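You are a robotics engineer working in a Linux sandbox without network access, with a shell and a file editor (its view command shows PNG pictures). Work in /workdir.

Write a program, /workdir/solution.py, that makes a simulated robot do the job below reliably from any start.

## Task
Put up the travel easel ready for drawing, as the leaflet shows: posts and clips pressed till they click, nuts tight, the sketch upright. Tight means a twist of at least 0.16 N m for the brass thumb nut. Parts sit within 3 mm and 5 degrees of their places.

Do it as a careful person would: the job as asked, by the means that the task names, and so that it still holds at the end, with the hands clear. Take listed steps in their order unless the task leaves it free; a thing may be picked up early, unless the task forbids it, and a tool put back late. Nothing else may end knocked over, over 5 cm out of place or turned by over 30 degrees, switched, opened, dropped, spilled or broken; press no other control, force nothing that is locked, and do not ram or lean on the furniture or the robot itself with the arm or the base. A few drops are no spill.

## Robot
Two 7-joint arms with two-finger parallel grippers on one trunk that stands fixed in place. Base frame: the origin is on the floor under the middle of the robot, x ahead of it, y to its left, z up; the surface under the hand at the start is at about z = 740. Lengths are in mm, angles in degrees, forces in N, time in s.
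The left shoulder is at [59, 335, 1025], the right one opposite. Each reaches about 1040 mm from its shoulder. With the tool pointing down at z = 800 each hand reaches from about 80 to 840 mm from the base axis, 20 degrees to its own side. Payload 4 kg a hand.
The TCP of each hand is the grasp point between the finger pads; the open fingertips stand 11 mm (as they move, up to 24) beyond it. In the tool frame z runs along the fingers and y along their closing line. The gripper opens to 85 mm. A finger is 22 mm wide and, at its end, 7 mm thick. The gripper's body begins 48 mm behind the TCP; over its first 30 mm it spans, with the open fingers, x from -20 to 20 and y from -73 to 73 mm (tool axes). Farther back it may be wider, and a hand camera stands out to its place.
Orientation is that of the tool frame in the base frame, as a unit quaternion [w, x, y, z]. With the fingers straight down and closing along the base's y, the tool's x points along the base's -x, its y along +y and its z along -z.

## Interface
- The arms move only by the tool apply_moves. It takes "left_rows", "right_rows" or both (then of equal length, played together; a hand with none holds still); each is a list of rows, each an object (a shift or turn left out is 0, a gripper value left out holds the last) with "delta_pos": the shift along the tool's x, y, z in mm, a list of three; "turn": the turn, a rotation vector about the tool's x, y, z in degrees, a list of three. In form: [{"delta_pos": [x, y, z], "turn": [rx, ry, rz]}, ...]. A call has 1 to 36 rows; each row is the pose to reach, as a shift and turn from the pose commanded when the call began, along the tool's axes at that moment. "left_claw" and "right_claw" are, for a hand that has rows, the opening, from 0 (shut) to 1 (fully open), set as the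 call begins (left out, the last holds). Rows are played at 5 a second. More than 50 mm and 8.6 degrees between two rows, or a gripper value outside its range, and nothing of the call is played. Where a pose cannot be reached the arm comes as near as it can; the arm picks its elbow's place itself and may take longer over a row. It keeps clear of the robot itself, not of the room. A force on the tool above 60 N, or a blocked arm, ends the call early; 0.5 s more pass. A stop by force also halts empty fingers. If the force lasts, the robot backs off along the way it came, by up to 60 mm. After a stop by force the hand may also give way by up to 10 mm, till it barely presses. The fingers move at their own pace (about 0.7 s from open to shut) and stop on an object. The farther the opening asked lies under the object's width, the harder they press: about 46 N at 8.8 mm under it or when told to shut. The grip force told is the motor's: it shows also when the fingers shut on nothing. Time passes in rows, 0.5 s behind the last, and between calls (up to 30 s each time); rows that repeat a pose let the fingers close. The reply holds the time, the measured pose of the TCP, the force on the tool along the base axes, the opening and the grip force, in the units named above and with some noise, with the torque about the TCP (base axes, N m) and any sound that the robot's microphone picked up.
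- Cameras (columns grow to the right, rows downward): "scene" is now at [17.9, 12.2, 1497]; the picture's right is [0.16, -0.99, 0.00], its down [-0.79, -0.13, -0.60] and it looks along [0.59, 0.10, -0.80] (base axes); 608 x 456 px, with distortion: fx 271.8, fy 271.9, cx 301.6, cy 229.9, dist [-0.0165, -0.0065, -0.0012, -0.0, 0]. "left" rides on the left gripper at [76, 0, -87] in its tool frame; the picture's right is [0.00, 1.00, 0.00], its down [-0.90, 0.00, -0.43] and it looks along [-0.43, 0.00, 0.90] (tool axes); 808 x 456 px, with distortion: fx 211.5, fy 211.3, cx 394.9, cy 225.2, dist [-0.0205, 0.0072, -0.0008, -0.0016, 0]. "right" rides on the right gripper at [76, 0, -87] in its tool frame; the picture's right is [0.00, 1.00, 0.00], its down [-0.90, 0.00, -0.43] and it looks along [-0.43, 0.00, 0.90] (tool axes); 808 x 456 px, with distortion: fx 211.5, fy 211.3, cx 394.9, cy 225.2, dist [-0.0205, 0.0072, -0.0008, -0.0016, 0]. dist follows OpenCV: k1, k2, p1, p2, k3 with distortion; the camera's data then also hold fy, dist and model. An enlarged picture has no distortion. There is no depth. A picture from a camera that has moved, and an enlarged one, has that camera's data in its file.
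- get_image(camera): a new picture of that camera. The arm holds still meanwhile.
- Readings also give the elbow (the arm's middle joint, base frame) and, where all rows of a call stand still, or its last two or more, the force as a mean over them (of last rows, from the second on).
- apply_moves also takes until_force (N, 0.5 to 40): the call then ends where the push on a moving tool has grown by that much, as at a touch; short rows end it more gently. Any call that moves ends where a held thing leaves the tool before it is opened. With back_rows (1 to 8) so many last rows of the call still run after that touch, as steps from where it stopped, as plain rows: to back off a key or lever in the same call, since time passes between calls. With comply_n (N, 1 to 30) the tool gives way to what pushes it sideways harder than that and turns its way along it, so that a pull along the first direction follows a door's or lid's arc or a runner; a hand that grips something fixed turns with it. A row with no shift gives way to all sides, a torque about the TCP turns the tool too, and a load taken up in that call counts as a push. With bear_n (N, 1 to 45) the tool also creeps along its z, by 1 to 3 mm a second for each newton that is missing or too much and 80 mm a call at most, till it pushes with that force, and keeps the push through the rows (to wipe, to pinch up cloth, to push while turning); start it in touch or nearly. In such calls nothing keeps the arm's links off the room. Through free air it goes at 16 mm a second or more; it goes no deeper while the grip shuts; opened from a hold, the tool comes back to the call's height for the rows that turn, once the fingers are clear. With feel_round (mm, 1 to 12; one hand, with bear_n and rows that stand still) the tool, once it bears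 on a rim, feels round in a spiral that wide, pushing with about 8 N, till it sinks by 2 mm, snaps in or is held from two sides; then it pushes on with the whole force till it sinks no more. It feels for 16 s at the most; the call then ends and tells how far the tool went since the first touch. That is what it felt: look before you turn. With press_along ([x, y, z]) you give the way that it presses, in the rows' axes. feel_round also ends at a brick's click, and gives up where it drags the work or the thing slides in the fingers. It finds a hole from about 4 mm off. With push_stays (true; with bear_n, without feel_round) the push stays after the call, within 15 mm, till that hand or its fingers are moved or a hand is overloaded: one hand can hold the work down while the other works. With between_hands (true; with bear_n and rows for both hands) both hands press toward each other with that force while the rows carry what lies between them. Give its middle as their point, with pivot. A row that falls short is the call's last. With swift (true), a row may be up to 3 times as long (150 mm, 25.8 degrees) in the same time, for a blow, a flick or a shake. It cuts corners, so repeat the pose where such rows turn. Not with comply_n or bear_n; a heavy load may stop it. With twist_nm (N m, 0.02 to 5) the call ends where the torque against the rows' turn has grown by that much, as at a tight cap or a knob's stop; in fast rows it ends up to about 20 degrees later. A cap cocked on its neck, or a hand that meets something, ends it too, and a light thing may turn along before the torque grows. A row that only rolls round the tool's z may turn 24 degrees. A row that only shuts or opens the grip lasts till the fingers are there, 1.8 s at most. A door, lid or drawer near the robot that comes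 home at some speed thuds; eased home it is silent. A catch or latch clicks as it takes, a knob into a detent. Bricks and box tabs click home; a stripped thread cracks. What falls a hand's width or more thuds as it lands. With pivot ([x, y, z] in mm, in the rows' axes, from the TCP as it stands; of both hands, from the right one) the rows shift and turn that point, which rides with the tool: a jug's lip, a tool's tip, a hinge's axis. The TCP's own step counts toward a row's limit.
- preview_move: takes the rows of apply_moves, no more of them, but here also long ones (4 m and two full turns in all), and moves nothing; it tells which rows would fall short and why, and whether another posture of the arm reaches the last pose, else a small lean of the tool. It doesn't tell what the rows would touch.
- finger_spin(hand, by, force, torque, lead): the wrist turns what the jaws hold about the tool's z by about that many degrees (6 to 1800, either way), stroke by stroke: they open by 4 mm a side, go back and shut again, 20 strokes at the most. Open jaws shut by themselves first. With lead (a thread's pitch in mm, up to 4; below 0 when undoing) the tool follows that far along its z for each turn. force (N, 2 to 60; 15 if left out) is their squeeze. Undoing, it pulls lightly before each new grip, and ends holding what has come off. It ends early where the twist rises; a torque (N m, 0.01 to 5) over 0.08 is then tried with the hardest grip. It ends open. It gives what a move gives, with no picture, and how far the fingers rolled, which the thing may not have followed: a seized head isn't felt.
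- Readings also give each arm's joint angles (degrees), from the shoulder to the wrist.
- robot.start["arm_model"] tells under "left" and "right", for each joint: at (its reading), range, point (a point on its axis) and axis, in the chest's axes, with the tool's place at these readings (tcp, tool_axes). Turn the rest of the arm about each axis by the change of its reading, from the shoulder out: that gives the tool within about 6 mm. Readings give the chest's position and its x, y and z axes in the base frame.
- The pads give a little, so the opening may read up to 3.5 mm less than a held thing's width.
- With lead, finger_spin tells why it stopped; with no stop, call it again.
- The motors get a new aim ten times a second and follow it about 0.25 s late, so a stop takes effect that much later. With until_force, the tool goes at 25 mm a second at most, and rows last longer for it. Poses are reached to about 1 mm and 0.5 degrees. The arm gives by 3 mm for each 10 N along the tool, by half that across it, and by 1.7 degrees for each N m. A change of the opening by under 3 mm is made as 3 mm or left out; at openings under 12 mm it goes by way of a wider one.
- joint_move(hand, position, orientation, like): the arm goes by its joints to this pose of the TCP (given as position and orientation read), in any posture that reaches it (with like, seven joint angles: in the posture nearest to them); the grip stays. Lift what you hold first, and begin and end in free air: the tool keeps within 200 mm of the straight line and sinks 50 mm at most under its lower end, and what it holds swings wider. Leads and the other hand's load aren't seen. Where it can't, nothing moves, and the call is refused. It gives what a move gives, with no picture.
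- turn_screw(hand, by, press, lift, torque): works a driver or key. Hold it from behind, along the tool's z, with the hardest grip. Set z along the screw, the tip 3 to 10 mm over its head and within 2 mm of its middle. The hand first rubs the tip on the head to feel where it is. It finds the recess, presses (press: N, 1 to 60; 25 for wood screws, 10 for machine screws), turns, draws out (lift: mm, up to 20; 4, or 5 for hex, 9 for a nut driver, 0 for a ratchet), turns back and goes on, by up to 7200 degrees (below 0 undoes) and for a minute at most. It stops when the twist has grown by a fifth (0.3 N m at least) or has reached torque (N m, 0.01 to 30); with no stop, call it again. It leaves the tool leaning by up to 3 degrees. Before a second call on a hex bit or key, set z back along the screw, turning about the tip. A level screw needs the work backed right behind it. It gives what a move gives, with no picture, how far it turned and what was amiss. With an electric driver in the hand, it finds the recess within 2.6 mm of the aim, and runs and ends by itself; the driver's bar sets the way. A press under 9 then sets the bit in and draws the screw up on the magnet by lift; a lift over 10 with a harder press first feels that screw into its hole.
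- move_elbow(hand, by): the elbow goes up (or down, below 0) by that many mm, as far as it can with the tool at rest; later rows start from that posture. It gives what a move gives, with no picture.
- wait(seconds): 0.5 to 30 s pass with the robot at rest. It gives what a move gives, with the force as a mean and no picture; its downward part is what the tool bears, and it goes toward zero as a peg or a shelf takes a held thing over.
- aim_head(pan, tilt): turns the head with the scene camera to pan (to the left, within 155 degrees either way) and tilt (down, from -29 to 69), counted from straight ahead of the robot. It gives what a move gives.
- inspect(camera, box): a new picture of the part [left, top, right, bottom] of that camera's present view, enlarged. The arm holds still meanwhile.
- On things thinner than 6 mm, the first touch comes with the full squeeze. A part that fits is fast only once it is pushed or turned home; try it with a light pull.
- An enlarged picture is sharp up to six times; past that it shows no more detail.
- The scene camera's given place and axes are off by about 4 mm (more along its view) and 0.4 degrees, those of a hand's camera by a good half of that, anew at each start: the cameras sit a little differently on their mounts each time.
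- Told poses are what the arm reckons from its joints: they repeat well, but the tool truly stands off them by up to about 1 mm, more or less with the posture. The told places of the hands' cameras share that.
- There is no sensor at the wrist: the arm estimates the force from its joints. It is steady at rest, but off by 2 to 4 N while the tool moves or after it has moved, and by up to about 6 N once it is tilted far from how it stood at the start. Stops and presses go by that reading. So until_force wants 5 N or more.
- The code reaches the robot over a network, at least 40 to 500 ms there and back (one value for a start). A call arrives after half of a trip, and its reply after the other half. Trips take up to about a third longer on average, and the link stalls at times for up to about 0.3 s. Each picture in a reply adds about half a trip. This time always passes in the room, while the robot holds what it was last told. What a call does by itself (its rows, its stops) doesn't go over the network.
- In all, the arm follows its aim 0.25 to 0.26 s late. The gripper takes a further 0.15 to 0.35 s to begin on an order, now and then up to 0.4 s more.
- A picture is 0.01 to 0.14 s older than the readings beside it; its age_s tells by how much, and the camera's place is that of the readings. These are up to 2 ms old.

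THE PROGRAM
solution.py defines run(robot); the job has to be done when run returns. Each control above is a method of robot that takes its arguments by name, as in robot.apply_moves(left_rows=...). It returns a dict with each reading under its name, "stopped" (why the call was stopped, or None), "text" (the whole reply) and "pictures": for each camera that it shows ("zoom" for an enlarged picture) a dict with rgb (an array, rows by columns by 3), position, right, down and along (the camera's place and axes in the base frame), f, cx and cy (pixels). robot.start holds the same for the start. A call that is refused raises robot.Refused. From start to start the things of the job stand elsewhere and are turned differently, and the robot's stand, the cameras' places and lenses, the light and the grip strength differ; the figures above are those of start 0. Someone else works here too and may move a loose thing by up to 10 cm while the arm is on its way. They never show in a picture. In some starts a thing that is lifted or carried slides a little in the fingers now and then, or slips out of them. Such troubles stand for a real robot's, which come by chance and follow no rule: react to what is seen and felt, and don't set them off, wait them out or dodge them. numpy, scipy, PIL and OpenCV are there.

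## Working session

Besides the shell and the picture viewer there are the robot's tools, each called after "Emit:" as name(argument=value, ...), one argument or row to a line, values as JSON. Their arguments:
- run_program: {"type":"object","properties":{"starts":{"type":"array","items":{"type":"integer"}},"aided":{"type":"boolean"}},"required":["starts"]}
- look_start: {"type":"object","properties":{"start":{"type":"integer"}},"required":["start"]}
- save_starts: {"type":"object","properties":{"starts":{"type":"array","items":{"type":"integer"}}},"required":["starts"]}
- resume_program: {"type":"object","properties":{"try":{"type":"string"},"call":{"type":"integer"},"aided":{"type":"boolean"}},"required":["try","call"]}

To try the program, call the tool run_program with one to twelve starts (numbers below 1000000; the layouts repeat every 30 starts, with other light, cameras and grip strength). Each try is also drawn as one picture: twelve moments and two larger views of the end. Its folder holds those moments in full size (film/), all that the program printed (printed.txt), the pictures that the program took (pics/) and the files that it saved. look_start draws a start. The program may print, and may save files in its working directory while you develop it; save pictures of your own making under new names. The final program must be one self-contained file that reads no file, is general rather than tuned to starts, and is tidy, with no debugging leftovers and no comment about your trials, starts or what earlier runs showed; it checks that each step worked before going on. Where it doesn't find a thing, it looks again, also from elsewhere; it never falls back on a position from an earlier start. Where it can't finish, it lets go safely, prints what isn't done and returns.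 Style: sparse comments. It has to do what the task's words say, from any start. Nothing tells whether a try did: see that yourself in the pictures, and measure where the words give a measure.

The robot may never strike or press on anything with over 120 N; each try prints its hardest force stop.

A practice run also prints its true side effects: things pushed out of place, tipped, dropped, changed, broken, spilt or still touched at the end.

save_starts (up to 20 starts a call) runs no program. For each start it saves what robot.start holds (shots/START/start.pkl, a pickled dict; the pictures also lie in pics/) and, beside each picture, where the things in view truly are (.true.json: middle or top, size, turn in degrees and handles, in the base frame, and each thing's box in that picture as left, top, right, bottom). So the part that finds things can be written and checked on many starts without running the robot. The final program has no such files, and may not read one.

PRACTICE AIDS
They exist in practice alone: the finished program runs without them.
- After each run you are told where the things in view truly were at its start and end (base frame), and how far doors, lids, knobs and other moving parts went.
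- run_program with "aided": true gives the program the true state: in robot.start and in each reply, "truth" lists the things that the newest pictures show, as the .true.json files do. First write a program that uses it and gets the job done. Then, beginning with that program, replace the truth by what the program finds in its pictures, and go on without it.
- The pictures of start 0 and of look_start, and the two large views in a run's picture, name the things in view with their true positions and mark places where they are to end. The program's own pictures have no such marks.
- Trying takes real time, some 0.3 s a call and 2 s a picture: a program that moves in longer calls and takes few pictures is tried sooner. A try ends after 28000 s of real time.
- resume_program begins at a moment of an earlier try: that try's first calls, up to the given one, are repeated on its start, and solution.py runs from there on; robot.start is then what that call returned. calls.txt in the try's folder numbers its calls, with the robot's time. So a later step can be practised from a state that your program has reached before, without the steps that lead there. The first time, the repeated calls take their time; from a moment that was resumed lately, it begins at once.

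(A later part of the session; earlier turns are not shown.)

View /tmp/a.png

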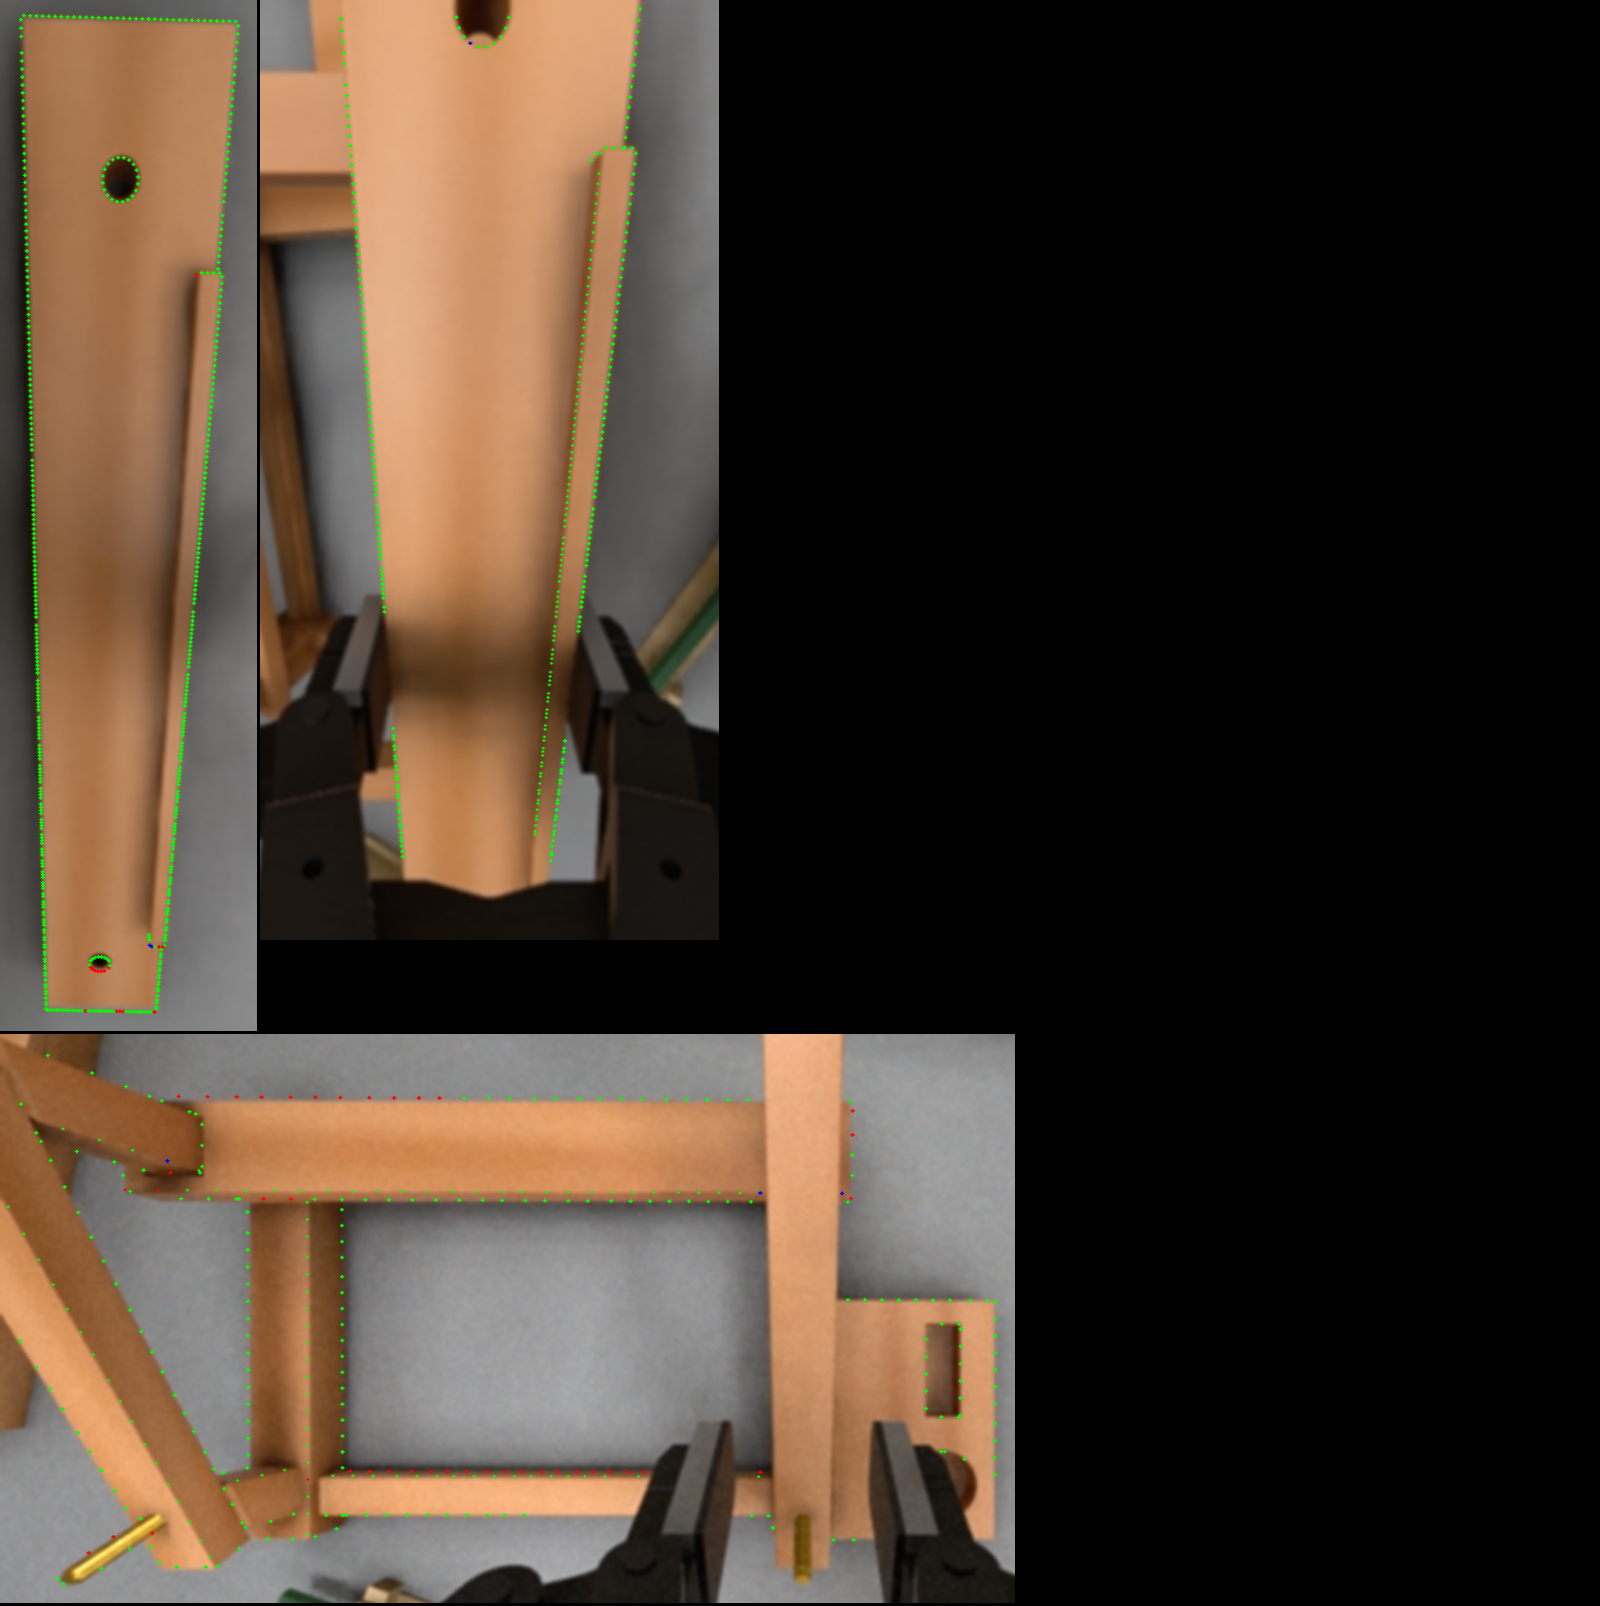

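```bash
cd /workdir/dev && wc -l *.py && cat a_geom.py b_models.py
```

```text
   224 a_geom.py
   203 b_models.py
    14 build.py
   240 c_vision.py
    77 d_search.py
   175 e_robot.py
   163 f_table.py
   145 g_plan.py
   224 h_job.py
    64 i_steps.py
    26 k1.py
    23 m1.py
    40 m2.py
    14 m3.py
    17 m4.py
    55 m5.py
    23 m6.py
    52 metro.py
    15 mont.py
    24 ortho.py
    11 p1.py
    35 p2.py
    32 p3.py
    59 plib.py
    52 probe_lib.py
    14 s1.py
    21 t1.py
    19 t2.py
    13 t3.py
    14 t4.py
    60 tools.py
   144 z_trace.py
  2292 total
"""Puts up the travel easel as its leaflet shows.

Every part is known as a small solid model. A part is found by its colour and outline, and its
pose is then fitted to the edges in enlarged hand-camera pictures: before it is gripped, in the
hand next to its seat, and once more after it was let go. Lengths are in mm, angles in degrees.
"""
import functools
import itertools

import cv2
import numpy as np
from scipy.spatial import ConvexHull, cKDTree
from scipy.spatial.transform import Rotation

X, Y, Z = np.eye(3)
TABLE = 740.0


class Trouble(Exception):
    """A step did not work and may be tried again."""


# ---------------------------------------------------------------- poses (4 x 4 matrices)

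def unit(v):
    v = np.asarray(v, float)
    return v / (np.linalg.norm(v, axis=-1, keepdims=True) + 1e-12)


def pose(place=(0, 0, 0), rotvec=(0, 0, 0)):
    T = np.eye(4)
    T[:3, :3] = Rotation.from_rotvec(rotvec, degrees=True).as_matrix()
    T[:3, 3] = place
    return T


def shift(x=0.0, y=0.0, z=0.0):
    T = np.eye(4)
    T[:3, 3] = x, y, z
    return T


def turn(axis, angle):
    return pose(rotvec=np.multiply(axis, angle))


def frame(place, y, z):
    T = shift(*place)
    T[:3, 2] = unit(z)
    T[:3, 0] = unit(np.cross(y, z))
    T[:3, 1] = np.cross(T[:3, 2], T[:3, 0])
    return T


def inv(T):
    return np.linalg.inv(T)


def carry(T, points):
    return np.asarray(points, float) @ T[:3, :3].T + T[:3, 3]


def moved(T, by):
    return shift(*by) @ T


def rotvec(T):
    return Rotation.from_matrix(T[:3, :3]).as_rotvec(degrees=True)


def apart(A, B):
    """Distance and angle between two poses."""
    return np.linalg.norm(A[:3, 3] - B[:3, 3]), np.linalg.norm(rotvec(inv(A) @ B))


def angle(a, b):
    return np.degrees(np.arccos(np.clip(np.sum(unit(a) * unit(b), -1), -1, 1)))


def heading(v):
    return np.degrees(np.arctan2(v[1], v[0]))


def swing(a, b):
    """The shortest turn from direction a to direction b, as a rotation vector."""
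    return unit(np.cross(a, b)) * angle(a, b)


def blend(A, B, step, turn_step=8.0, laps=0):
    """Poses from A (left out) to B; laps adds whole turns about the z axis."""
    tip = swing(A[:3, 2], B[:3, 2])
    roll = rotvec(inv(pose(rotvec=tip) @ A) @ B)[2] + 360 * laps
    way = B[:3, 3] - A[:3, 3]
    n = int(max(np.linalg.norm(way) / step, np.hypot(np.linalg.norm(tip), roll) / turn_step)) + 1
    poses = []
    for t in np.arange(1, n + 1) / n:
        T = pose(rotvec=tip * t) @ A @ turn(Z, roll * t)
        T[:3, 3] = A[:3, 3] + way * t
        poses.append(T)
    return poses


# ---------------------------------------------------------------- solid models

def box(x, y, z):
    return np.array(list(itertools.product(x, y, z)), float)


def square(half, z):
    return box((-half, half), (-half, half), (z,))


def oblong(x, y, z):
    return np.array([[x[0], y[0], z], [x[1], y[0], z], [x[1], y[1], z], [x[0], y[1], z]], float)


def circle(radius, z, at=(0, 0), n=20):
    a = np.arange(n) * 2 * np.pi / n
    return np.c_[at[0] + radius * np.cos(a), at[1] + radius * np.sin(a), np.full(n, z)]


def lathe(*rings, at=(0, 0), n=20):
    return np.vstack([circle(radius, z, at, n) for radius, z in rings])


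def prism(outline, x):
    """An outline in y and z, drawn out along x."""
    return np.array([(u, y, z) for u in x for y, z in outline], float)


class Shape:
    """Convex solids, each with a tint, and the rims of holes (outline, outward normal) in them."""

    def __init__(self, solids, rims=(), step=1.2):
        self.solids = [np.asarray(corners, float) for corners, _ in solids]
        self.tints = [tint for _, tint in solids]
        self.corners = np.vstack(self.solids)
        self.middle = (self.corners.min(0) + self.corners.max(0)) / 2
        self.radius = np.linalg.norm(self.corners - self.middle, axis=1).max()
        self.hulls = [ConvexHull(corners) for corners in self.solids]
        self.faces = [h.equations[np.unique(h.equations.round(3) + 0.0, axis=0, return_index=True)[1]]
                      for h in self.hulls]
        self.planes = np.vstack(self.faces)
        self.first = np.cumsum([0] + [len(f) for f in self.faces[:-1]])
        self.rims, self.step = rims, step

    @staticmethod
    def union(members):
        solids = [(carry(T, corners), tint) for shape, T in members
                  for corners, tint in zip(shape.solids, shape.tints)]
        rims = [(carry(T, outline), T[:3, :3] @ normal) for shape, T in members for outline, normal in shape.rims]
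        return Shape(solids, rims, 1.5)

    def depth(self, points):
        """How far outside the shape the points lie, at least; below 0 they are inside."""
        d = points @ self.planes[:, :3].T + self.planes[:, 3]
        return np.maximum.reduceat(d, self.first, axis=1).min(1)

    def hides(self, eye, points, swell=-0.15):
        a = points @ self.planes[:, :3].T + self.planes[:, 3] - swell
        b = self.planes[:, :3] @ eye + self.planes[:, 3] - swell
        t = a / np.where(a == b, 1e-9, a - b)
        enter = np.where(a > 0, np.where(b < 0, t, 9), 0)
        leave = np.where(b > 0, np.where(a < 0, t, -9), 1)
        return (np.maximum.reduceat(enter, self.first, axis=1)
                < np.minimum.reduceat(leave, self.first, axis=1)).any(1)

    def edges(self):
        """Rows of point, direction, the normals of the two faces, and the solid (-1: a rim)."""
        lines = []
        for k, hull in enumerate(self.hulls):
            normals = hull.equations[:, :3]
            for i, neighbours in enumerate(hull.neighbors):
                for c, j in enumerate(neighbours):
                    if j > i and normals[i] @ normals[j] < 0.9999:
                        a, b = hull.points[np.delete(hull.simplices[i], c)]
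                        lines.append((a, b, normals[i], normals[j], k))
        for outline, normal in self.rims:
            for a, b in zip(outline, np.roll(outline, 1, 0)):
                lines.append((a, b, normal, unit(outline.mean(0) - (a + b) / 2), -1))
        rows = []
        for a, b, n1, n2, k in lines:
            n = max(1, round(np.linalg.norm(b - a) / self.step))
            rows += [[*(a + (b - a) * t), *unit(b - a), *n1, *n2, k] for t in (np.arange(n) + 0.5) / n]
        rows = np.array(rows)
        across = unit(rows[:, 6:9] - rows[:, 9:12]) * 0.5
        buried = np.minimum(self.depth(rows[:, :3] + across), self.depth(rows[:, :3] - across)) < -0.02
        return rows[~buried | (rows[:, 12] < 0)]

    @functools.cache
    def skin(self, spacing):
        """Rows of point, normal and solid, spread over the outer surface."""
        rows = []
        for k, hull in enumerate(self.hulls):
            for triangle, plane in zip(hull.points[hull.simplices], hull.equations):
                apex = np.argmin(np.linalg.norm(np.roll(triangle, 1, 0) - np.roll(triangle, 2, 0), axis=1))
                a, b, c = np.roll(triangle, -apex, 0)
                for t in np.linspace(0, 1, int(np.linalg.norm(b - a) / spacing * 1.5) + 2):
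                    line = np.linspace(a + t * (b - a), a + t * (c - a),
                                       int(t * np.linalg.norm(c - b) / spacing * 1.5) + 2)
                    rows.append(np.c_[line, np.tile([*plane[:3], k], (len(line), 1))])
        rows = np.vstack(rows)
        rows = rows[self.depth(rows[:, :3] + 0.1 * rows[:, 3:6]) > 0]
        cell = np.c_[np.round(rows[:, :3] / spacing), np.round(rows[:, 3:6])] + 0.0
        return rows[np.unique(cell, axis=0, return_index=True)[1]]

    def rests(self):
        """The poses in which the shape can lie on a level top, with its middle over the origin."""
        centre = np.average([(s.min(0) + s.max(0)) / 2 for s in self.solids], 0,
                            [h.volume for h in self.hulls])
        hull, rests = ConvexHull(self.corners), []
        for plane in hull.equations:
            if any(angle(-T[2, :3], plane[:3]) < 20 for T in rests):
                continue
            T = pose(rotvec=swing(plane[:3], -Z) if plane[2] < 0.9999 else 180 * X)
            points = carry(T, self.corners)
            foot = points[points[:, 2] < points[:, 2].min() + 0.05, :2]
            rim = ConvexHull(foot, qhull_options='QJ').equations
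            weight = carry(T, centre)
            if -(rim[:, :2] @ weight[:2] + rim[:, 2]).max() > 0.03 * (weight[2] - points[:, 2].min()):
                rests.append(moved(T, -np.r_[carry(T, self.middle)[:2], points[:, 2].min()]))
        return rests


# ---------------------------------------------------------------- the parts
# The easel's frame lies on the table between the four sockets: x to the right, y to the back.

SLOPE = 25.0
DECK = 22.0
POST_X, POST_Y = 115.0, 68.0
SHORT_RISE = 30.0
TALL_RISE = SHORT_RISE + 2 * POST_Y * np.tan(np.radians(SLOPE))
COLLAR = 30.0
RAMP = shift(z=DECK + (SHORT_RISE + TALL_RISE) / 2) @ turn(X, SLOPE)
STUD_Y, ARM_THICK, LEDGE_THICK = -67.3, 15.0, 18.0
FACE = RAMP @ shift(0, STUD_Y + 20, ARM_THICK)
NOTCH_X, NOTCH_Y = 65.0, 150.0


def post_shape(rise, collar):
    top = shift(z=rise) @ turn(X, SLOPE)
    lean = np.tan(np.radians(SLOPE))
    neck = [(x, y, rise + y * lean - 2.4) for x in (-10, 10) for y in (-10, 10)]
    crown = carry(top, box((-8.5, 8.5), (-9.5, 9.5), (0,)))
    solids = [(np.vstack([square(10, 0), neck, crown]), 'wood'),
              (np.vstack([square(7, 0), square(7, -13.4), square(5, -16.1)]), 'wood'),
              (carry(top, lathe((4.04, 0), (4.04, 8.5), (2.3, 10.2), n=16)), 'pale')]
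    if collar:
        solids.append((box((-13, 13), (-10, 10), (0, COLLAR)), 'wood'))
    return Shape(solids, step=0.8)


def base_shape():
    solids = [(box((x - 13, x + 13), (-90, 90), (3, DECK)), 'wood') for x in (-POST_X, POST_X)]
    solids += [(box((-102, 102), (y - 8.8, y + 8.8), (7, 17)), 'wood') for y in (-72, 72)]
    solids += [(box((x - 1, x + 1), (-70, 70), (0, 3)), None) for x in (-POST_X, POST_X)]
    solids.append((box((128, 200), (-90, 16), (3, DECK)), 'wood'))
    rims = [oblong((x - 7.3, x + 7.3), (y - 7.3, y + 7.3), DECK)
            for x in (-POST_X, POST_X) for y in (-POST_Y, POST_Y)]
    rims += [oblong((169.4, 184.6), (-35.6, 5.6), DECK), circle(15.3, DECK, (177, -66))]
    return Shape(solids, [(rim, Z) for rim in rims], step=1.5)


def rail_shape():
    rims = [(oblong((x - 10.7, x + 10.7), (-10.7, 10.7), z), side * Z)
            for x in (-POST_X, POST_X) for z, side in ((0, -1), (12, 1))]
    return Shape([(box((-133, 133), (-17, 17), (0, 12)), 'wood')], rims)


def arm_shape():
    solids = [(box((-10, 10), (-91, 97), (0, ARM_THICK)), 'wood'),
              (lathe((3, ARM_THICK), (3, 43.2), (2.3, 44), at=(0, STUD_Y), n=12), 'brass')]
    return Shape(solids, [(circle(4.6, 0, (0, y)), -Z) for y in (-75, 75)])


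def ledge_shape():
    solids = [(box((-140, 140), (-22, 20), (0, LEDGE_THICK)), 'wood'),
              (box((-98, 98), (-22, -17), (LEDGE_THICK, 25)), 'wood')]
    return Shape(solids, [(circle(3.8, z, (x, 0)), side * Z)
                          for x in (-POST_X, POST_X) for z, side in ((0, -1), (LEDGE_THICK, 1))])


def board_shape():
    solids = [(box((-140, 140), (0, NOTCH_Y), (0, 6)), 'pale')]
    for low, high in (((-140, -85.5), (-140, -89)), ((-44.5, 44.5), (-41, 41)), ((85.5, 140), (89, 140))):
        solids.append((np.vstack([box(low, (NOTCH_Y,), (0, 6)), box(high, (157,), (0, 6))]), 'pale'))
    solids += [(box((x - 5, x + 5), (27, 116), (-8, 0)), 'wood') for x in (-98.5, 98.5)]
    return Shape(solids, step=2.0)


def clip_shape():
    solids = [(box((-20, 20), (0, 1.6), (-9.5, 9.5)), 'black')]
    for side in (-1, 1):
        wall = [(0, 7.9), (0, 9.5), (-19.2, 7.9), (-19.2, 9.5)]
        flare = [(-19.2, 7.9), (-19.2, 9.5), (-24.8, 10.5), (-24.8, 12.1)]
        solids += [(prism(np.multiply(part, (1, side)), (-20, 20)), 'black') for part in (wall, flare)]
    return Shape(solids, step=0.8)


def pencil_shape():
    along = turn(Y, 90) @ turn(Z, 30)
    return Shape([(carry(along, lathe((4, -86), (4, 68), n=6)), 'green'),
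                  (carry(along, lathe((3.5, 68), (1, 82), n=12)), 'pale'),
                  (carry(along, lathe((1, 82), (0.3, 86), n=6)), None)])


def holder_shape():
    rims = [(oblong((x - 7.6, x + 7.6), (-7.6, 7.6), 20), Z) for x in (-72, -24, 24, 72)]
    return Shape([(box((-96, 96), (-22, 22), (0, 20)), 'pale')], rims, step=1.5)


SHAPES = {
    'base': base_shape(),
    'tall post': post_shape(TALL_RISE, True),
    'short post': post_shape(SHORT_RISE, False),
    'rail': rail_shape(),
    'arm': arm_shape(),
    'ledge': ledge_shape(),
    'nut': Shape([(lathe((11.2, 3), (11.8, 3.6), (11.8, 12.4), (11.2, 13)), 'brass'),
                  (lathe((7, 0), (7, 3)), 'brass')],
                 [(circle(3.3, 0), -Z), (circle(3.3, 13), Z)], step=0.8),
    'board': board_shape(),
    'pad': Shape([(box((-105, 105), (0, 148), (0, 9)), 'white')], step=2.0),
    'clip': clip_shape(),
    'bottle': Shape([(lathe((13, 0), (14.5, 2), (14.5, 27)), None),
                     (lathe((14.5, 27), (14.5, 38), (12, 43), (8, 45.7)), 'black'),
                     (lathe((10.1, 45.7), (10.1, 58), (5, 60)), 'white'),
                     (lathe((5, 60), (3, 72), n=12), 'white')], step=1.0),
    'eraser': Shape([(box((-7, 7), (-20, 20), (0, 26)), 'blue')], step=0.8),
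    'pencil': pencil_shape(),
    'holder': holder_shape(),
    'cradle': Shape([(box((x - 5, x + 5), (-15, 15), (0, 17)), 'pale') for x in (-45, 45)]
                    + [(box((-40, 40), (-15, 15), (0, 3)), 'pale')]),
    'rack': Shape([(box((-75, 75), (-76, 16), (0, 6)), None)]
                  + [(box((-75, 75), (y - 3, y + 3), (6, 28)), 'pale') for y in (-65, 5)], step=3),
    'leaflet': Shape([(carry(turn(X, 60), box((-210, 210), (0, 300), (0, 3))), 'white')], step=4),
}
UPRIGHT = turn(X, 90)
RIDERS = {
    'rack': [('board', shift(z=6) @ UPRIGHT), ('pad', shift(0, -51, 6) @ UPRIGHT)],
    'holder': [('tall post', shift(x, 0, 20)) for x in (-24, 24)],
    'cradle': [('pencil', shift(4, 0, 15.7))],
}


MOUNT = frame((75.6, 0, -86), (-0.9027, 0, -0.4303), (-0.4303, 0, 0.9027))


def fingertip(width):
    """How far the fingertips stand beyond the TCP at this opening."""
    return np.sqrt(57.13 ** 2 - (min(width, 85) / 2 - 4.93) ** 2) - 32.4


def open_pads():
    """The edges of the open finger pads that the hand's camera sees free of the linkage."""
    tip = fingertip(85)
    arc = [(6 + 5 * np.cos(a), tip - 5 + 5 * np.sin(a)) for a in np.radians([0, 22.5, 45, 67.5, 90])]
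    outline = [(x * side, z) for x, z in [(11, tip - 30), *arc] for side in (-1, 1)]
    pads = Shape([([(x, side * y, z) for x, z in outline for y in (42.7, 49.3)], 'black')
                  for side in (-1, 1)], step=0.5)
    x, _, z = pads.edges[:, :3].T
    pads.edges = pads.edges[(z > tip - 9) | (x < -10.9) & (z > tip - 29)]
    return pads


@functools.cache
def gripper(width, cameras=True):
    """The gripper at an opening, with the wrist and what stands out from it, in the tool's frame."""
    tip, gap = fingertip(width), width / 2
    arc = [(6 + 5 * np.cos(a), tip - 5 + 5 * np.sin(a)) for a in np.radians([0, 45, 90])]
    pad = [(x * side, y, z) for x, z in [(11, tip - 38), *arc] for side in (-1, 1) for y in (gap, gap + 6.6)]
    finger = prism([(gap + 6, tip - 5), (gap + 10, tip - 10), (gap + 15, tip - 32), (gap + 6, tip - 38)], (-8, 8))
    knuckle = prism([(gap + 6, tip - 38), (gap + 15, tip - 30), (gap + 30, tip - 47), (gap + 31, tip - 55),
                     (62 + width / 14, -66 - width / 4), (30, -95)], (-14, 14))
    link = prism([(gap + 3, tip - 42), (gap + 13, tip - 42), (20, -80), (6, -72)], (-20, 20))
    solids = [np.multiply(part, (1, side, 1)) for part in (pad, finger, knuckle, link) for side in (-1, 1)]
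    solids.append(np.vstack([box((-22, 22), (-38, 38), (-56,)), lathe((45, -100), (47, -360), n=8)]))
    if cameras:
        solids += [box((-60, -30), (-22, 22), (-128, -82)), box((40, 95), (-17, 17), (-118, -80)),
                   box((0, 84), (-47, 47), (-165, -130))]
    return Shape([(solid, 'black') for solid in solids])


# ---------------------------------------------------------------- how the parts are held

def yaws(count):
    return [turn(Z, 360 * k / count) for k in range(count)]


class Grips:
    """Tool poses in a part's frame, each with the width between the pads and a cost."""

    def __init__(self, points, spans, bites, leans=60, toward=-Z):
        """spans: closing line and width; bites: how far the fingertips go past the point."""
        rows = []
        for point, (line, width), lean, bite, side in itertools.product(
                points, spans, range(-leans, leans + 1, 15), bites, (1, -1)):
            z = carry(turn(line, lean), toward)
            rows.append((frame(point + z * (bite - fingertip(width)), side * line, z), width, abs(lean),
                         0.15 * (bites[0] - bite) + 0.02 * np.linalg.norm(np.subtract(point, points[0]))))
        self.poses, self.widths, self.leans, self.costs = map(np.array, zip(*rows))


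def round_spans(width):
    return [(T[:3, 0], width) for T in yaws(12)[:6]]


GRIPS = {
    'tall post': Grips([(0, 0, 64)], [(X, 20), (Y, 20)], (11, 6, 3), 135),
    'short post': Grips([(0, 0, 15)], [(X, 20), (Y, 20)], (9, 6, 3), 135),
    'rail': Grips([(x, 0, 6) for x in (0, -28, 28)], [(Y, 34)], (4.3, 2.6, 0.5), 45),
    'arm': Grips([(0, y, 7.5) for y in (0, -25, 25)], [(X, 20)], (5.5, 4, 2, 0), 45),
    'ledge': Grips([(x, -1, 9) for x in (0, -36, 36)], [(Y, 42)], (7, 5, 3), 45),
    'nut': Grips([(0, 0, 8)], round_spans(23.6), (5.5, 2.5, 0.5), 45),
    'board': Grips([(0, 135, 3)], [(Z, 6)], (4,), 45, -Y),
    'pad': Grips([(0, 126, 4.5)], [(Z, 9)], (4,), 45, -Y),
    'clip': Grips([(0, -5, 0)], [(X, 40)], (7, 3, 0), 120, -Y),
    'eraser': Grips([(0, 0, 21)], [(X, 14), (Y, 40)], (5, 3, 0), 45),
    'bottle': Grips([(0, 0, 32)], round_spans(29), (7, 3), 60),
    'pencil': Grips([(x, 0, 0) for x in (0, -20, 20)], [(Y, 7)], (3, 1), 30),
}
# Turns that leave a part as it is, and turns that leave it much alike from afar.
SAME = {'rail': yaws(2), 'nut': yaws(12), 'bottle': yaws(12), 'eraser': yaws(2), 'clip': [np.eye(4), turn(Y, 180)]}
ALIKE = {'tall post': yaws(4), 'short post': yaws(4) + [turn(X, 180) @ T for T in yaws(4)],
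         'arm': yaws(2), 'ledge': yaws(2), 'pencil': yaws(2), 'cradle': yaws(2)}
```

```bash
cd /workdir/dev && cat c_vision.py d_search.py
```

```text
# ---------------------------------------------------------------- seeing

def ramp(x, low, high):
    return np.clip((x - low) / (high - low), 0, 1)


class View:
    """An enlarged picture, with its camera's pose and the colour of the table top in it."""

    def __init__(self, picture, place, grey):
        self.place, self.f = place, picture['f']
        self.centre = np.array([picture['cx'], picture['cy']])
        self.size = np.array(picture['rgb'].shape[1::-1])
        self.image = cv2.GaussianBlur(picture['rgb'].astype(np.float32), (0, 0), 0.8) / np.float32(grey)
        self.blockers = []

    def project(self, points):
        c = (points - self.place[:3, 3]) @ self.place[:3, :3]
        depth = np.maximum(c[..., 2], 1)
        return self.centre + self.f * c[..., :2] / depth[..., None], depth

    def inside(self, uv, rim=3):
        return ((uv > rim) & (uv < self.size - 1 - rim)).all(-1)

    def rays(self, uv):
        return np.c_[(uv - self.centre) / self.f, np.ones(len(uv))] @ self.place[:3, :3].T

    @staticmethod
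    def read(image, uv):
        flat = np.float32(uv).reshape(-1, 2)
        grid = np.resize(flat, (len(flat) // 1000 + 1, 1000, 2))
        values = cv2.remap(image, grid, None, cv2.INTER_LINEAR, borderMode=cv2.BORDER_REPLICATE)
        return values.reshape(-1, *image.shape[2:])[:len(flat)].reshape(*uv.shape[:-1], *image.shape[2:])

    def tints(self):
        """For each tint, how much every pixel looks like it."""
        r, g, b = np.moveaxis(np.log(self.image + 0.04), 2, 0)
        red, yellow = r - g, g - b
        light = self.image.mean(2)
        warm = ramp(red + yellow, 0.12, 0.26) * ramp(light, 0.1, 0.2)
        ruddy = red - 0.68 * yellow
        plain = ramp(np.abs(red) + np.abs(yellow), 0.3, 0.18)
        return {
            'wood': warm * ramp(ruddy, -0.05, 0.02),
            'pale': warm * ramp(ruddy, 0.08, 0.01) * ramp(yellow, 0.95, 0.7),
            'brass': ramp(yellow - 1.3 * np.abs(red), 0.2, 0.4) * ramp(yellow, 0.45, 0.65),
            'blue': ramp(-red - yellow, 0.25, 0.45) * ramp(-yellow, 0.05, 0.15),
            'green': ramp(-red, 0.15, 0.3) * ramp(yellow, -0.05, 0.05),
            'black': ramp(self.image.max(2), 0.55, 0.42),
            'white': plain * ramp(light, 0.6, 1.5),
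            'clutter': 1 - plain * ramp(light, 0.3, 0.42) * ramp(light, 1.5, 1.3),
        }

    def grain(self):
        """The edges in the picture, as vectors of up to unit length at twice their angle."""
        scale = 8 * (self.image.mean(2, keepdims=True) + 0.35)
        u, v = (cv2.Sobel(self.image, -1, *order) / scale for order in ((1, 0), (0, 1)))
        u, v = (1.6 * change - 0.6 * change.mean(2, keepdims=True) for change in (u, v))
        return np.dstack([(u * u - v * v).sum(2), (2 * u * v).sum(2)]) / ((u * u + v * v).sum(2, keepdims=True) + 1e-3)

    def seen(self, points, things):
        """Which points lie in the picture and behind none of the things (shape, pose, swell)."""
        free = self.inside(self.project(points)[0])
        eye = self.place[:3, 3]
        rays = unit(points - eye)
        for shape, T, swell in [*things, *self.blockers]:
            to = carry(T, shape.middle) - eye
            near = free & (to @ to - (rays @ to) ** 2 < (shape.radius + 5) ** 2)
            if near.any():
                back = inv(T)
                free[near] = ~shape.hides(carry(back, eye), carry(back, points[near]), swell)
        return free


def camera_pose(picture):
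    return frame(picture['position'], picture['down'], picture['along'])


def table_grey(picture):
    """The commonest colour on the table top."""
    view = View(picture, camera_pose(picture), (1, 1, 1))
    uv = view.project(box(range(320, 800, 16), range(-450, 500, 16), (TABLE,)))[0]
    colours = view.read(view.image, uv[view.inside(uv)]) + 1
    logs = np.log(colours)
    traits = np.c_[np.diff(logs) / 0.05, logs[:, 1] / 0.2]
    likeness = np.exp(-((traits[:, None] - traits) ** 2).sum(2))
    alike = colours[likeness[likeness.sum(1).argmax()] > 0.1]
    return alike.mean(0) * np.percentile(alike[:, 1], 70) / alike[:, 1].mean()


def stitch(pictures):
    """One picture from enlarged ones that a camera took from the same place."""
    f = pictures[0]['f']
    spans = np.array([[(np.array(corner) - (p['cx'], p['cy'])) * f / p['f']
                       for corner in ((0, 0), p['rgb'].shape[1::-1])] for p in pictures])
    low, high = spans.min((0, 1)), spans.max((0, 1))
    rgb = np.zeros((*(high - low).astype(int)[::-1], 3), np.uint8)
    for p, span in zip(pictures, spans):
        cv2.warpAffine(p['rgb'], np.c_[np.eye(2) * f / p['f'], span[0] - low], rgb.shape[1::-1], rgb,
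                       borderMode=cv2.BORDER_TRANSPARENT)
    return dict(pictures[0], rgb=rgb, cx=-low[0], cy=-low[1])


def visible_edges(view, shape, T, others):
    """Edge points that the view shows: rows of shape.edges, and which of them are outline."""
    rows = shape.edges
    to_eye = unit(carry(inv(T), view.place[:3, 3]) - rows[:, :3])
    first, second = (to_eye * rows[:, 6:9]).sum(1), (to_eye * rows[:, 9:12]).sum(1)
    rim = rows[:, 12] < 0
    outline = ~rim & (first * second < 0)
    crease = ~rim & (np.minimum(first, second) > 0.12) & ((rows[:, 6:9] * rows[:, 9:12]).sum(1) < 0.5)
    keep = np.flatnonzero(outline | crease | rim & (first > 0.15))
    keep = keep[view.inside(view.project(carry(T, rows[keep, :3]))[0])]
    length = np.cumsum(np.linalg.norm(np.cross(to_eye[keep], rows[keep, 3:6]), axis=1)) * min(700 / (len(keep) + 1), 1)
    keep = keep[np.diff(np.floor(length), prepend=-1) > 0]
    keep = keep[view.seen(carry(T, rows[keep, :3]), [(shape, T, -0.15), *others])]
    inward = np.where((first < second)[:, None], -rows[:, 6:9], -rows[:, 9:12])
    return rows[keep], outline[keep], inward[keep]


def find_edges(view, shape, T, others, reach):
    """Looks across each visible edge for its trace in the picture, up to reach mm away.

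    Gives the points, the planes through the camera in which they are seen, their weights,
    the size of a pixel there, and whether they are outline.
    """
    rows, outline, inward = visible_edges(view, shape, T, others)
    if len(rows) < 4:
        return np.zeros((0, 3)), np.zeros((0, 4)), *np.zeros((3, 0))
    points = carry(T, rows[:, :3])
    uv, depth = view.project(points)
    along = unit(view.project(points + rows[:, 3:6] @ T[:3, :3].T)[0] - uv)
    across = along[:, ::-1] * [1, -1]
    across[((view.project(points + inward @ T[:3, :3].T)[0] - uv) * across).sum(1) > 0] *= -1
    span = np.clip(reach * view.f / depth, 3.0, 45)
    k = np.arange(-int(span.max()) - 3, int(span.max()) + 4)
    line = uv[:, None] + k[:, None] * across[:, None]
    colour = sum(view.read(view.image, line + side * along[:, None]) for side in (-1.5, 0, 1.5)) / 3
    change = np.gradient(colour, axis=1)
    light = change.mean(2, keepdims=True)
    contrast = np.sqrt(light[..., 0] ** 2 + 2.5 * ((change - light) ** 2).sum(2))
    strength = contrast / (colour.mean(2) + 0.35)
    own = np.zeros_like(contrast)
    for solid in np.unique(rows[outline, 12]).astype(int):
        if shape.tints[solid]:
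            mine = outline & (rows[:, 12] == solid)
            own[mine] = view.read(view.tints[shape.tints[solid]], line[mine])
    leaving = np.clip(np.roll(own, 3, 1) - np.roll(own, -3, 1), 0, 1)
    peak = (contrast >= np.roll(contrast, 1, 1)) & (contrast > np.roll(contrast, -1, 1))
    peak &= (strength > 0.012) & (np.abs(k) <= span[:, None])
    merit = peak * np.sqrt(np.minimum(strength, 0.08)) * (1 + 2.5 * leaving) * np.exp(-(k / span[:, None]) ** 2)
    n, best = np.arange(len(rows)), merit.argmax(1).clip(1, len(k) - 2)
    before, at, after = (contrast[n, best + d] for d in (-1, 0, 1))
    offset = k[best] + np.clip(0.5 * (before - after) / np.minimum(before - 2 * at + after, -1e-9), -0.5, 0.5)
    trace = uv + offset[:, None] * across
    normal = unit(np.cross(view.rays(trace), view.rays(trace + across[:, ::-1] * [1, -1])))
    weight = (merit.max(1) > 0) * np.where(outline | (rows[:, 12] < 0), 1.0, 0.35)
    return rows[:, :3], np.c_[normal, -normal @ view.place[:3, 3]], weight, depth / view.f, outline


def sweep(view, shape, T, others, spans, axes, count=3):
    """The poses round T at which the view's edges run most like the shape's; spans as a fit's give."""
    rows = visible_edges(view, shape, T, others)[0]
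    if len(rows) < 8:
        return []
    rows = rows[::len(rows) // 160 + 1]
    points = carry(T, rows[:, :3])
    uv, depth = view.project(points)
    u, v = unit(view.project(points + rows[:, 3:6] @ T[:3, :3].T)[0] - uv).T
    points = carry(inv(axes), points)
    steps = np.repeat([1.5, np.degrees(1.5 / np.linalg.norm(points - points.mean(0), axis=1).max())], 3)
    counts = np.minimum(np.round(np.divide(spans, steps)), [14, 14, 14, 6, 6, 6]).astype(int)
    cells = np.array(list(itertools.product(*(range(-n, n + 1) for n in counts))))
    changes = cells * np.divide(spans, np.maximum(counts, 1))
    turns = Rotation.from_rotvec(changes[:, 3:], degrees=True).as_matrix()
    placed = carry(axes, points @ turns.transpose(0, 2, 1) + changes[:, None, :3])
    grain = cv2.GaussianBlur(view.grain, (0, 0), max(0.8 * view.f / np.median(depth), 0.8))
    scores = np.maximum((view.read(grain, view.project(placed)[0]) * np.c_[v * v - u * u, -2 * u * v]).sum(2), 0)
    scores, poses = np.sqrt(scores + 0.02).mean(1), []
    for _ in range(count):
        best = scores.argmax()
        poses.append(axes @ pose(changes[best, :3], changes[best, 3:]) @ inv(axes) @ T)
        scores[np.abs(cells - cells[best])[:, :3].max(1) < 3] = 0
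    return poses


class Fit:
    """A pose fitted to edges: support is the share of them that was found where it should be."""

    def __init__(self, shape, T, views, others=(), give=(5, 5, 5, 5, 5, 5), axes=None, reach=3.0):
        """give: how far the pose may shift along and turn about the axes (a pose; else the room's).

        A seventh unknown lets the outline swell or shrink a little, as blur makes it do.
        """
        axes = shift(*carry(T, shape.middle)) if axes is None else axes
        others = [(s, at, 0.6) for s, at in others]
        start, change = T, np.zeros(7)
        self.support = 0.0
        for search in (reach, reach * 0.7, max(reach * 0.4, 1.5), 1.2, 0.9):
            found = [find_edges(view, shape, T, others, search) for view in views]
            points, planes, weight, pixel, outline = (np.concatenate(column) for column in zip(*found))
            if np.count_nonzero(weight) < 8:
                break
            normals = planes[:, :3] @ axes[:3, :3]
            for _ in range(5):
                placed = carry(T, points)
                miss = (placed * planes[:, :3]).sum(1) + planes[:, 3] + change[6] * outline
                scale = np.hypot(search * 0.3, pixel * 0.7)
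                trust = weight / (1 + (miss / scale) ** 2) ** 2 / (0.25 ** 2 + pixel ** 2) * min(40 / weight.sum(), 1)
                J = np.c_[normals, np.radians(np.cross(carry(inv(axes), placed), normals)), outline]
                prior = np.diag(1 / np.square([*give, 0.12]))
                change -= np.linalg.solve(J.T * trust @ J + prior, J.T @ (trust * miss) + prior @ change)
                T = axes @ pose(change[:3], change[3:6]) @ inv(axes) @ start
            close = (weight > 0) & (np.abs(miss) < np.hypot(0.4, 1.2 * pixel))
            counts = np.where(weight == 0.35, 0.35, 1)
            facing = counts[:, None] * (planes[:, :3] @ T[:3, :3]) ** 4
            weakest = ((close @ facing + 1) / (facing.sum(0) + 1)).min()
            self.support = 0.6 * (close @ counts) / counts.sum() + 0.4 * weakest
        self.pose, self.change = T, change[:6]; self.swell = change[6]
        self.tint = tint_match(shape, T, views, others)
        self.score = self.support * self.tint


def tint_match(shape, T, views, others):
    """The share of the shape's visible surface that has its tint."""
    rows, hits = shape.skin(max(2.0, round(shape.radius / 25))), []
    points = carry(T, rows[:, :3])
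    for view in views:
        facing = np.flatnonzero((unit(view.place[:3, 3] - points) * (rows[:, 3:6] @ T[:3, :3].T)).sum(1) > 0.3)
        facing = facing[::len(facing) // 400 + 1]
        facing = facing[view.seen(points[facing], [(shape, T, -0.15), *others])]
        for solid in np.unique(rows[facing, 6]).astype(int):
            if shape.tints[solid]:
                uv = view.project(points[facing[rows[facing, 6] == solid]])[0]
                hits.append(view.read(view.tints[shape.tints[solid]], uv))
    return float(np.concatenate(hits).mean()) if hits else 0.0


def paint(canvas, outlines, value=1):
    for points in outlines:
        hull = cv2.convexHull(np.float32(np.clip(points, -1e4, 1e4)))
        cv2.fillConvexPoly(canvas, np.int32(hull * 8), value, shift=3)


def unexplained(view, things):
    """The view's tints, less what the known things (shape, pose) cover."""
    known = np.zeros(view.image.shape[:2], np.uint8)
    for shape, T, *_ in [*things, *view.blockers]:
        for solid in shape.solids:
            uv, depth = view.project(carry(T, solid))
            if depth.min() > 5:
                paint(known, [uv])
    known = cv2.dilate(known, np.ones((3, 3)))
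    return {name: tint * (1 - known) for name, tint in view.tints.items()}


class Search:
    """Slides and turns the outline of a shape, lying as in rest, over the tints of a view."""

    def __init__(self, view, tints, shape, rest):
        self.view, self.tints, self.shape, self.rest = view, tints, shape, rest
        self.names = sorted(set(shape.tints) - {None})
        self.foreign = 'white' if self.names == ['white'] else 'clutter'
        corners = carry(rest, shape.corners)
        self.height, self.width = np.ptp(corners[:, 2]), np.hypot(*corners[:, :2].T).max()
        self.level = TABLE + corners[:, 2].min() + self.height / 2

    def stencil(self, T, origin, pixel, half):
        """Weights on the level through origin: for each tint inside the outline, for clutter round it."""
        eye = self.view.place[:3, 3]
        rays = [carry(T, solid) - eye for solid in self.shape.solids]
        labels = np.zeros((2 * half + 1, 2 * half + 1), np.uint8)
        for k in np.argsort([-np.linalg.norm(r.sum(0)) / len(r) for r in rays]):
            shadow = eye + rays[k] * (origin[2] - eye[2]) / rays[k][:, 2:] - origin
            tint = self.shape.tints[k]
            paint(labels, [shadow[:, :2] / pixel + half], self.names.index(tint) + 1 if tint else 9)
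        layers = [np.float32(labels == k + 1) for k in range(len(self.names))]
        area = max(sum(layer.sum() for layer in layers), 1)
        ring = np.float32(cv2.dilate(labels, np.ones((5, 5))) > 0) - (labels > 0)
        return [layer / area for layer in layers] + [ring * -0.7 / max(ring.sum(), 1)]

    def scan(self, x, y, cell, pixel, yaws):
        """The peaks (score, x, y, yaw) within cell pixels of a spot."""
        origin, eye = np.array([x, y, self.level]), self.view.place[:3, 3]
        slant = min(np.hypot(*(origin - eye)[:2]) / (eye[2] - self.level), 2)
        half = int((self.width * 1.15 + self.height * slant / 1.6) / pixel) + 3
        steps = np.arange(-cell - half, cell + half + 1) * pixel
        uv = np.float32(self.view.project(origin + np.dstack(np.meshgrid(steps, steps, 0)))[0])
        maps = [cv2.remap(self.tints[name], uv, None, cv2.INTER_LINEAR) for name in self.names + [self.foreign]]
        best, best_yaw = np.zeros((2, 2 * cell + 1, 2 * cell + 1))
        for yaw in yaws:
            weights = self.stencil(pose((x, y, TABLE), Z * yaw) @ self.rest, origin, pixel, half)
            if any(w.sum() > 0.15 and m.sum() < 0.25 * np.count_nonzero(w) for m, w in zip(maps, weights)):
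                break
            score = sum(cv2.matchTemplate(m, w, cv2.TM_CCORR) for m, w in zip(maps, weights))
            best_yaw[score > best] = yaw
            best = np.maximum(best, score)
        return [(best[r, c], x + (c - cell) * pixel, y + (r - cell) * pixel, best_yaw[r, c])
                for r, c in np.argwhere((best > 0.1) & (best == cv2.dilate(best, np.ones((7, 7)))))]

    def best(self, area, headings=(0, 360), count=4):
        """The likeliest poses, with their scores, in an area given by its x and y limits."""
        pixel = np.clip(self.shape.radius / 20, 2.2, 10)
        cell = int(np.clip(9000 / self.height, 16 * pixel + 70, 300) / pixel / 2)
        yaw_step = 120 * pixel / self.width
        yaws = np.arange(*headings, yaw_step)
        spots = itertools.product(*(np.arange(low, high, 2 * cell * pixel) + cell * pixel for low, high in area))
        peaks = sorted((peak for x, y in spots for peak in self.scan(x, y, cell, pixel, yaws)), reverse=True)
        found = []
        for _, x, y, yaw in peaks[:count + 2]:
            finer = self.scan(x, y, 9, pixel / 2.5, yaw + np.linspace(-1, 1, 9) * yaw_step)
            found += sorted(finer)[-1:]
        return [(score, pose((x, y, TABLE), Z * yaw) @ self.rest) for score, x, y, yaw in sorted(found)[::-1][:count]]
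```

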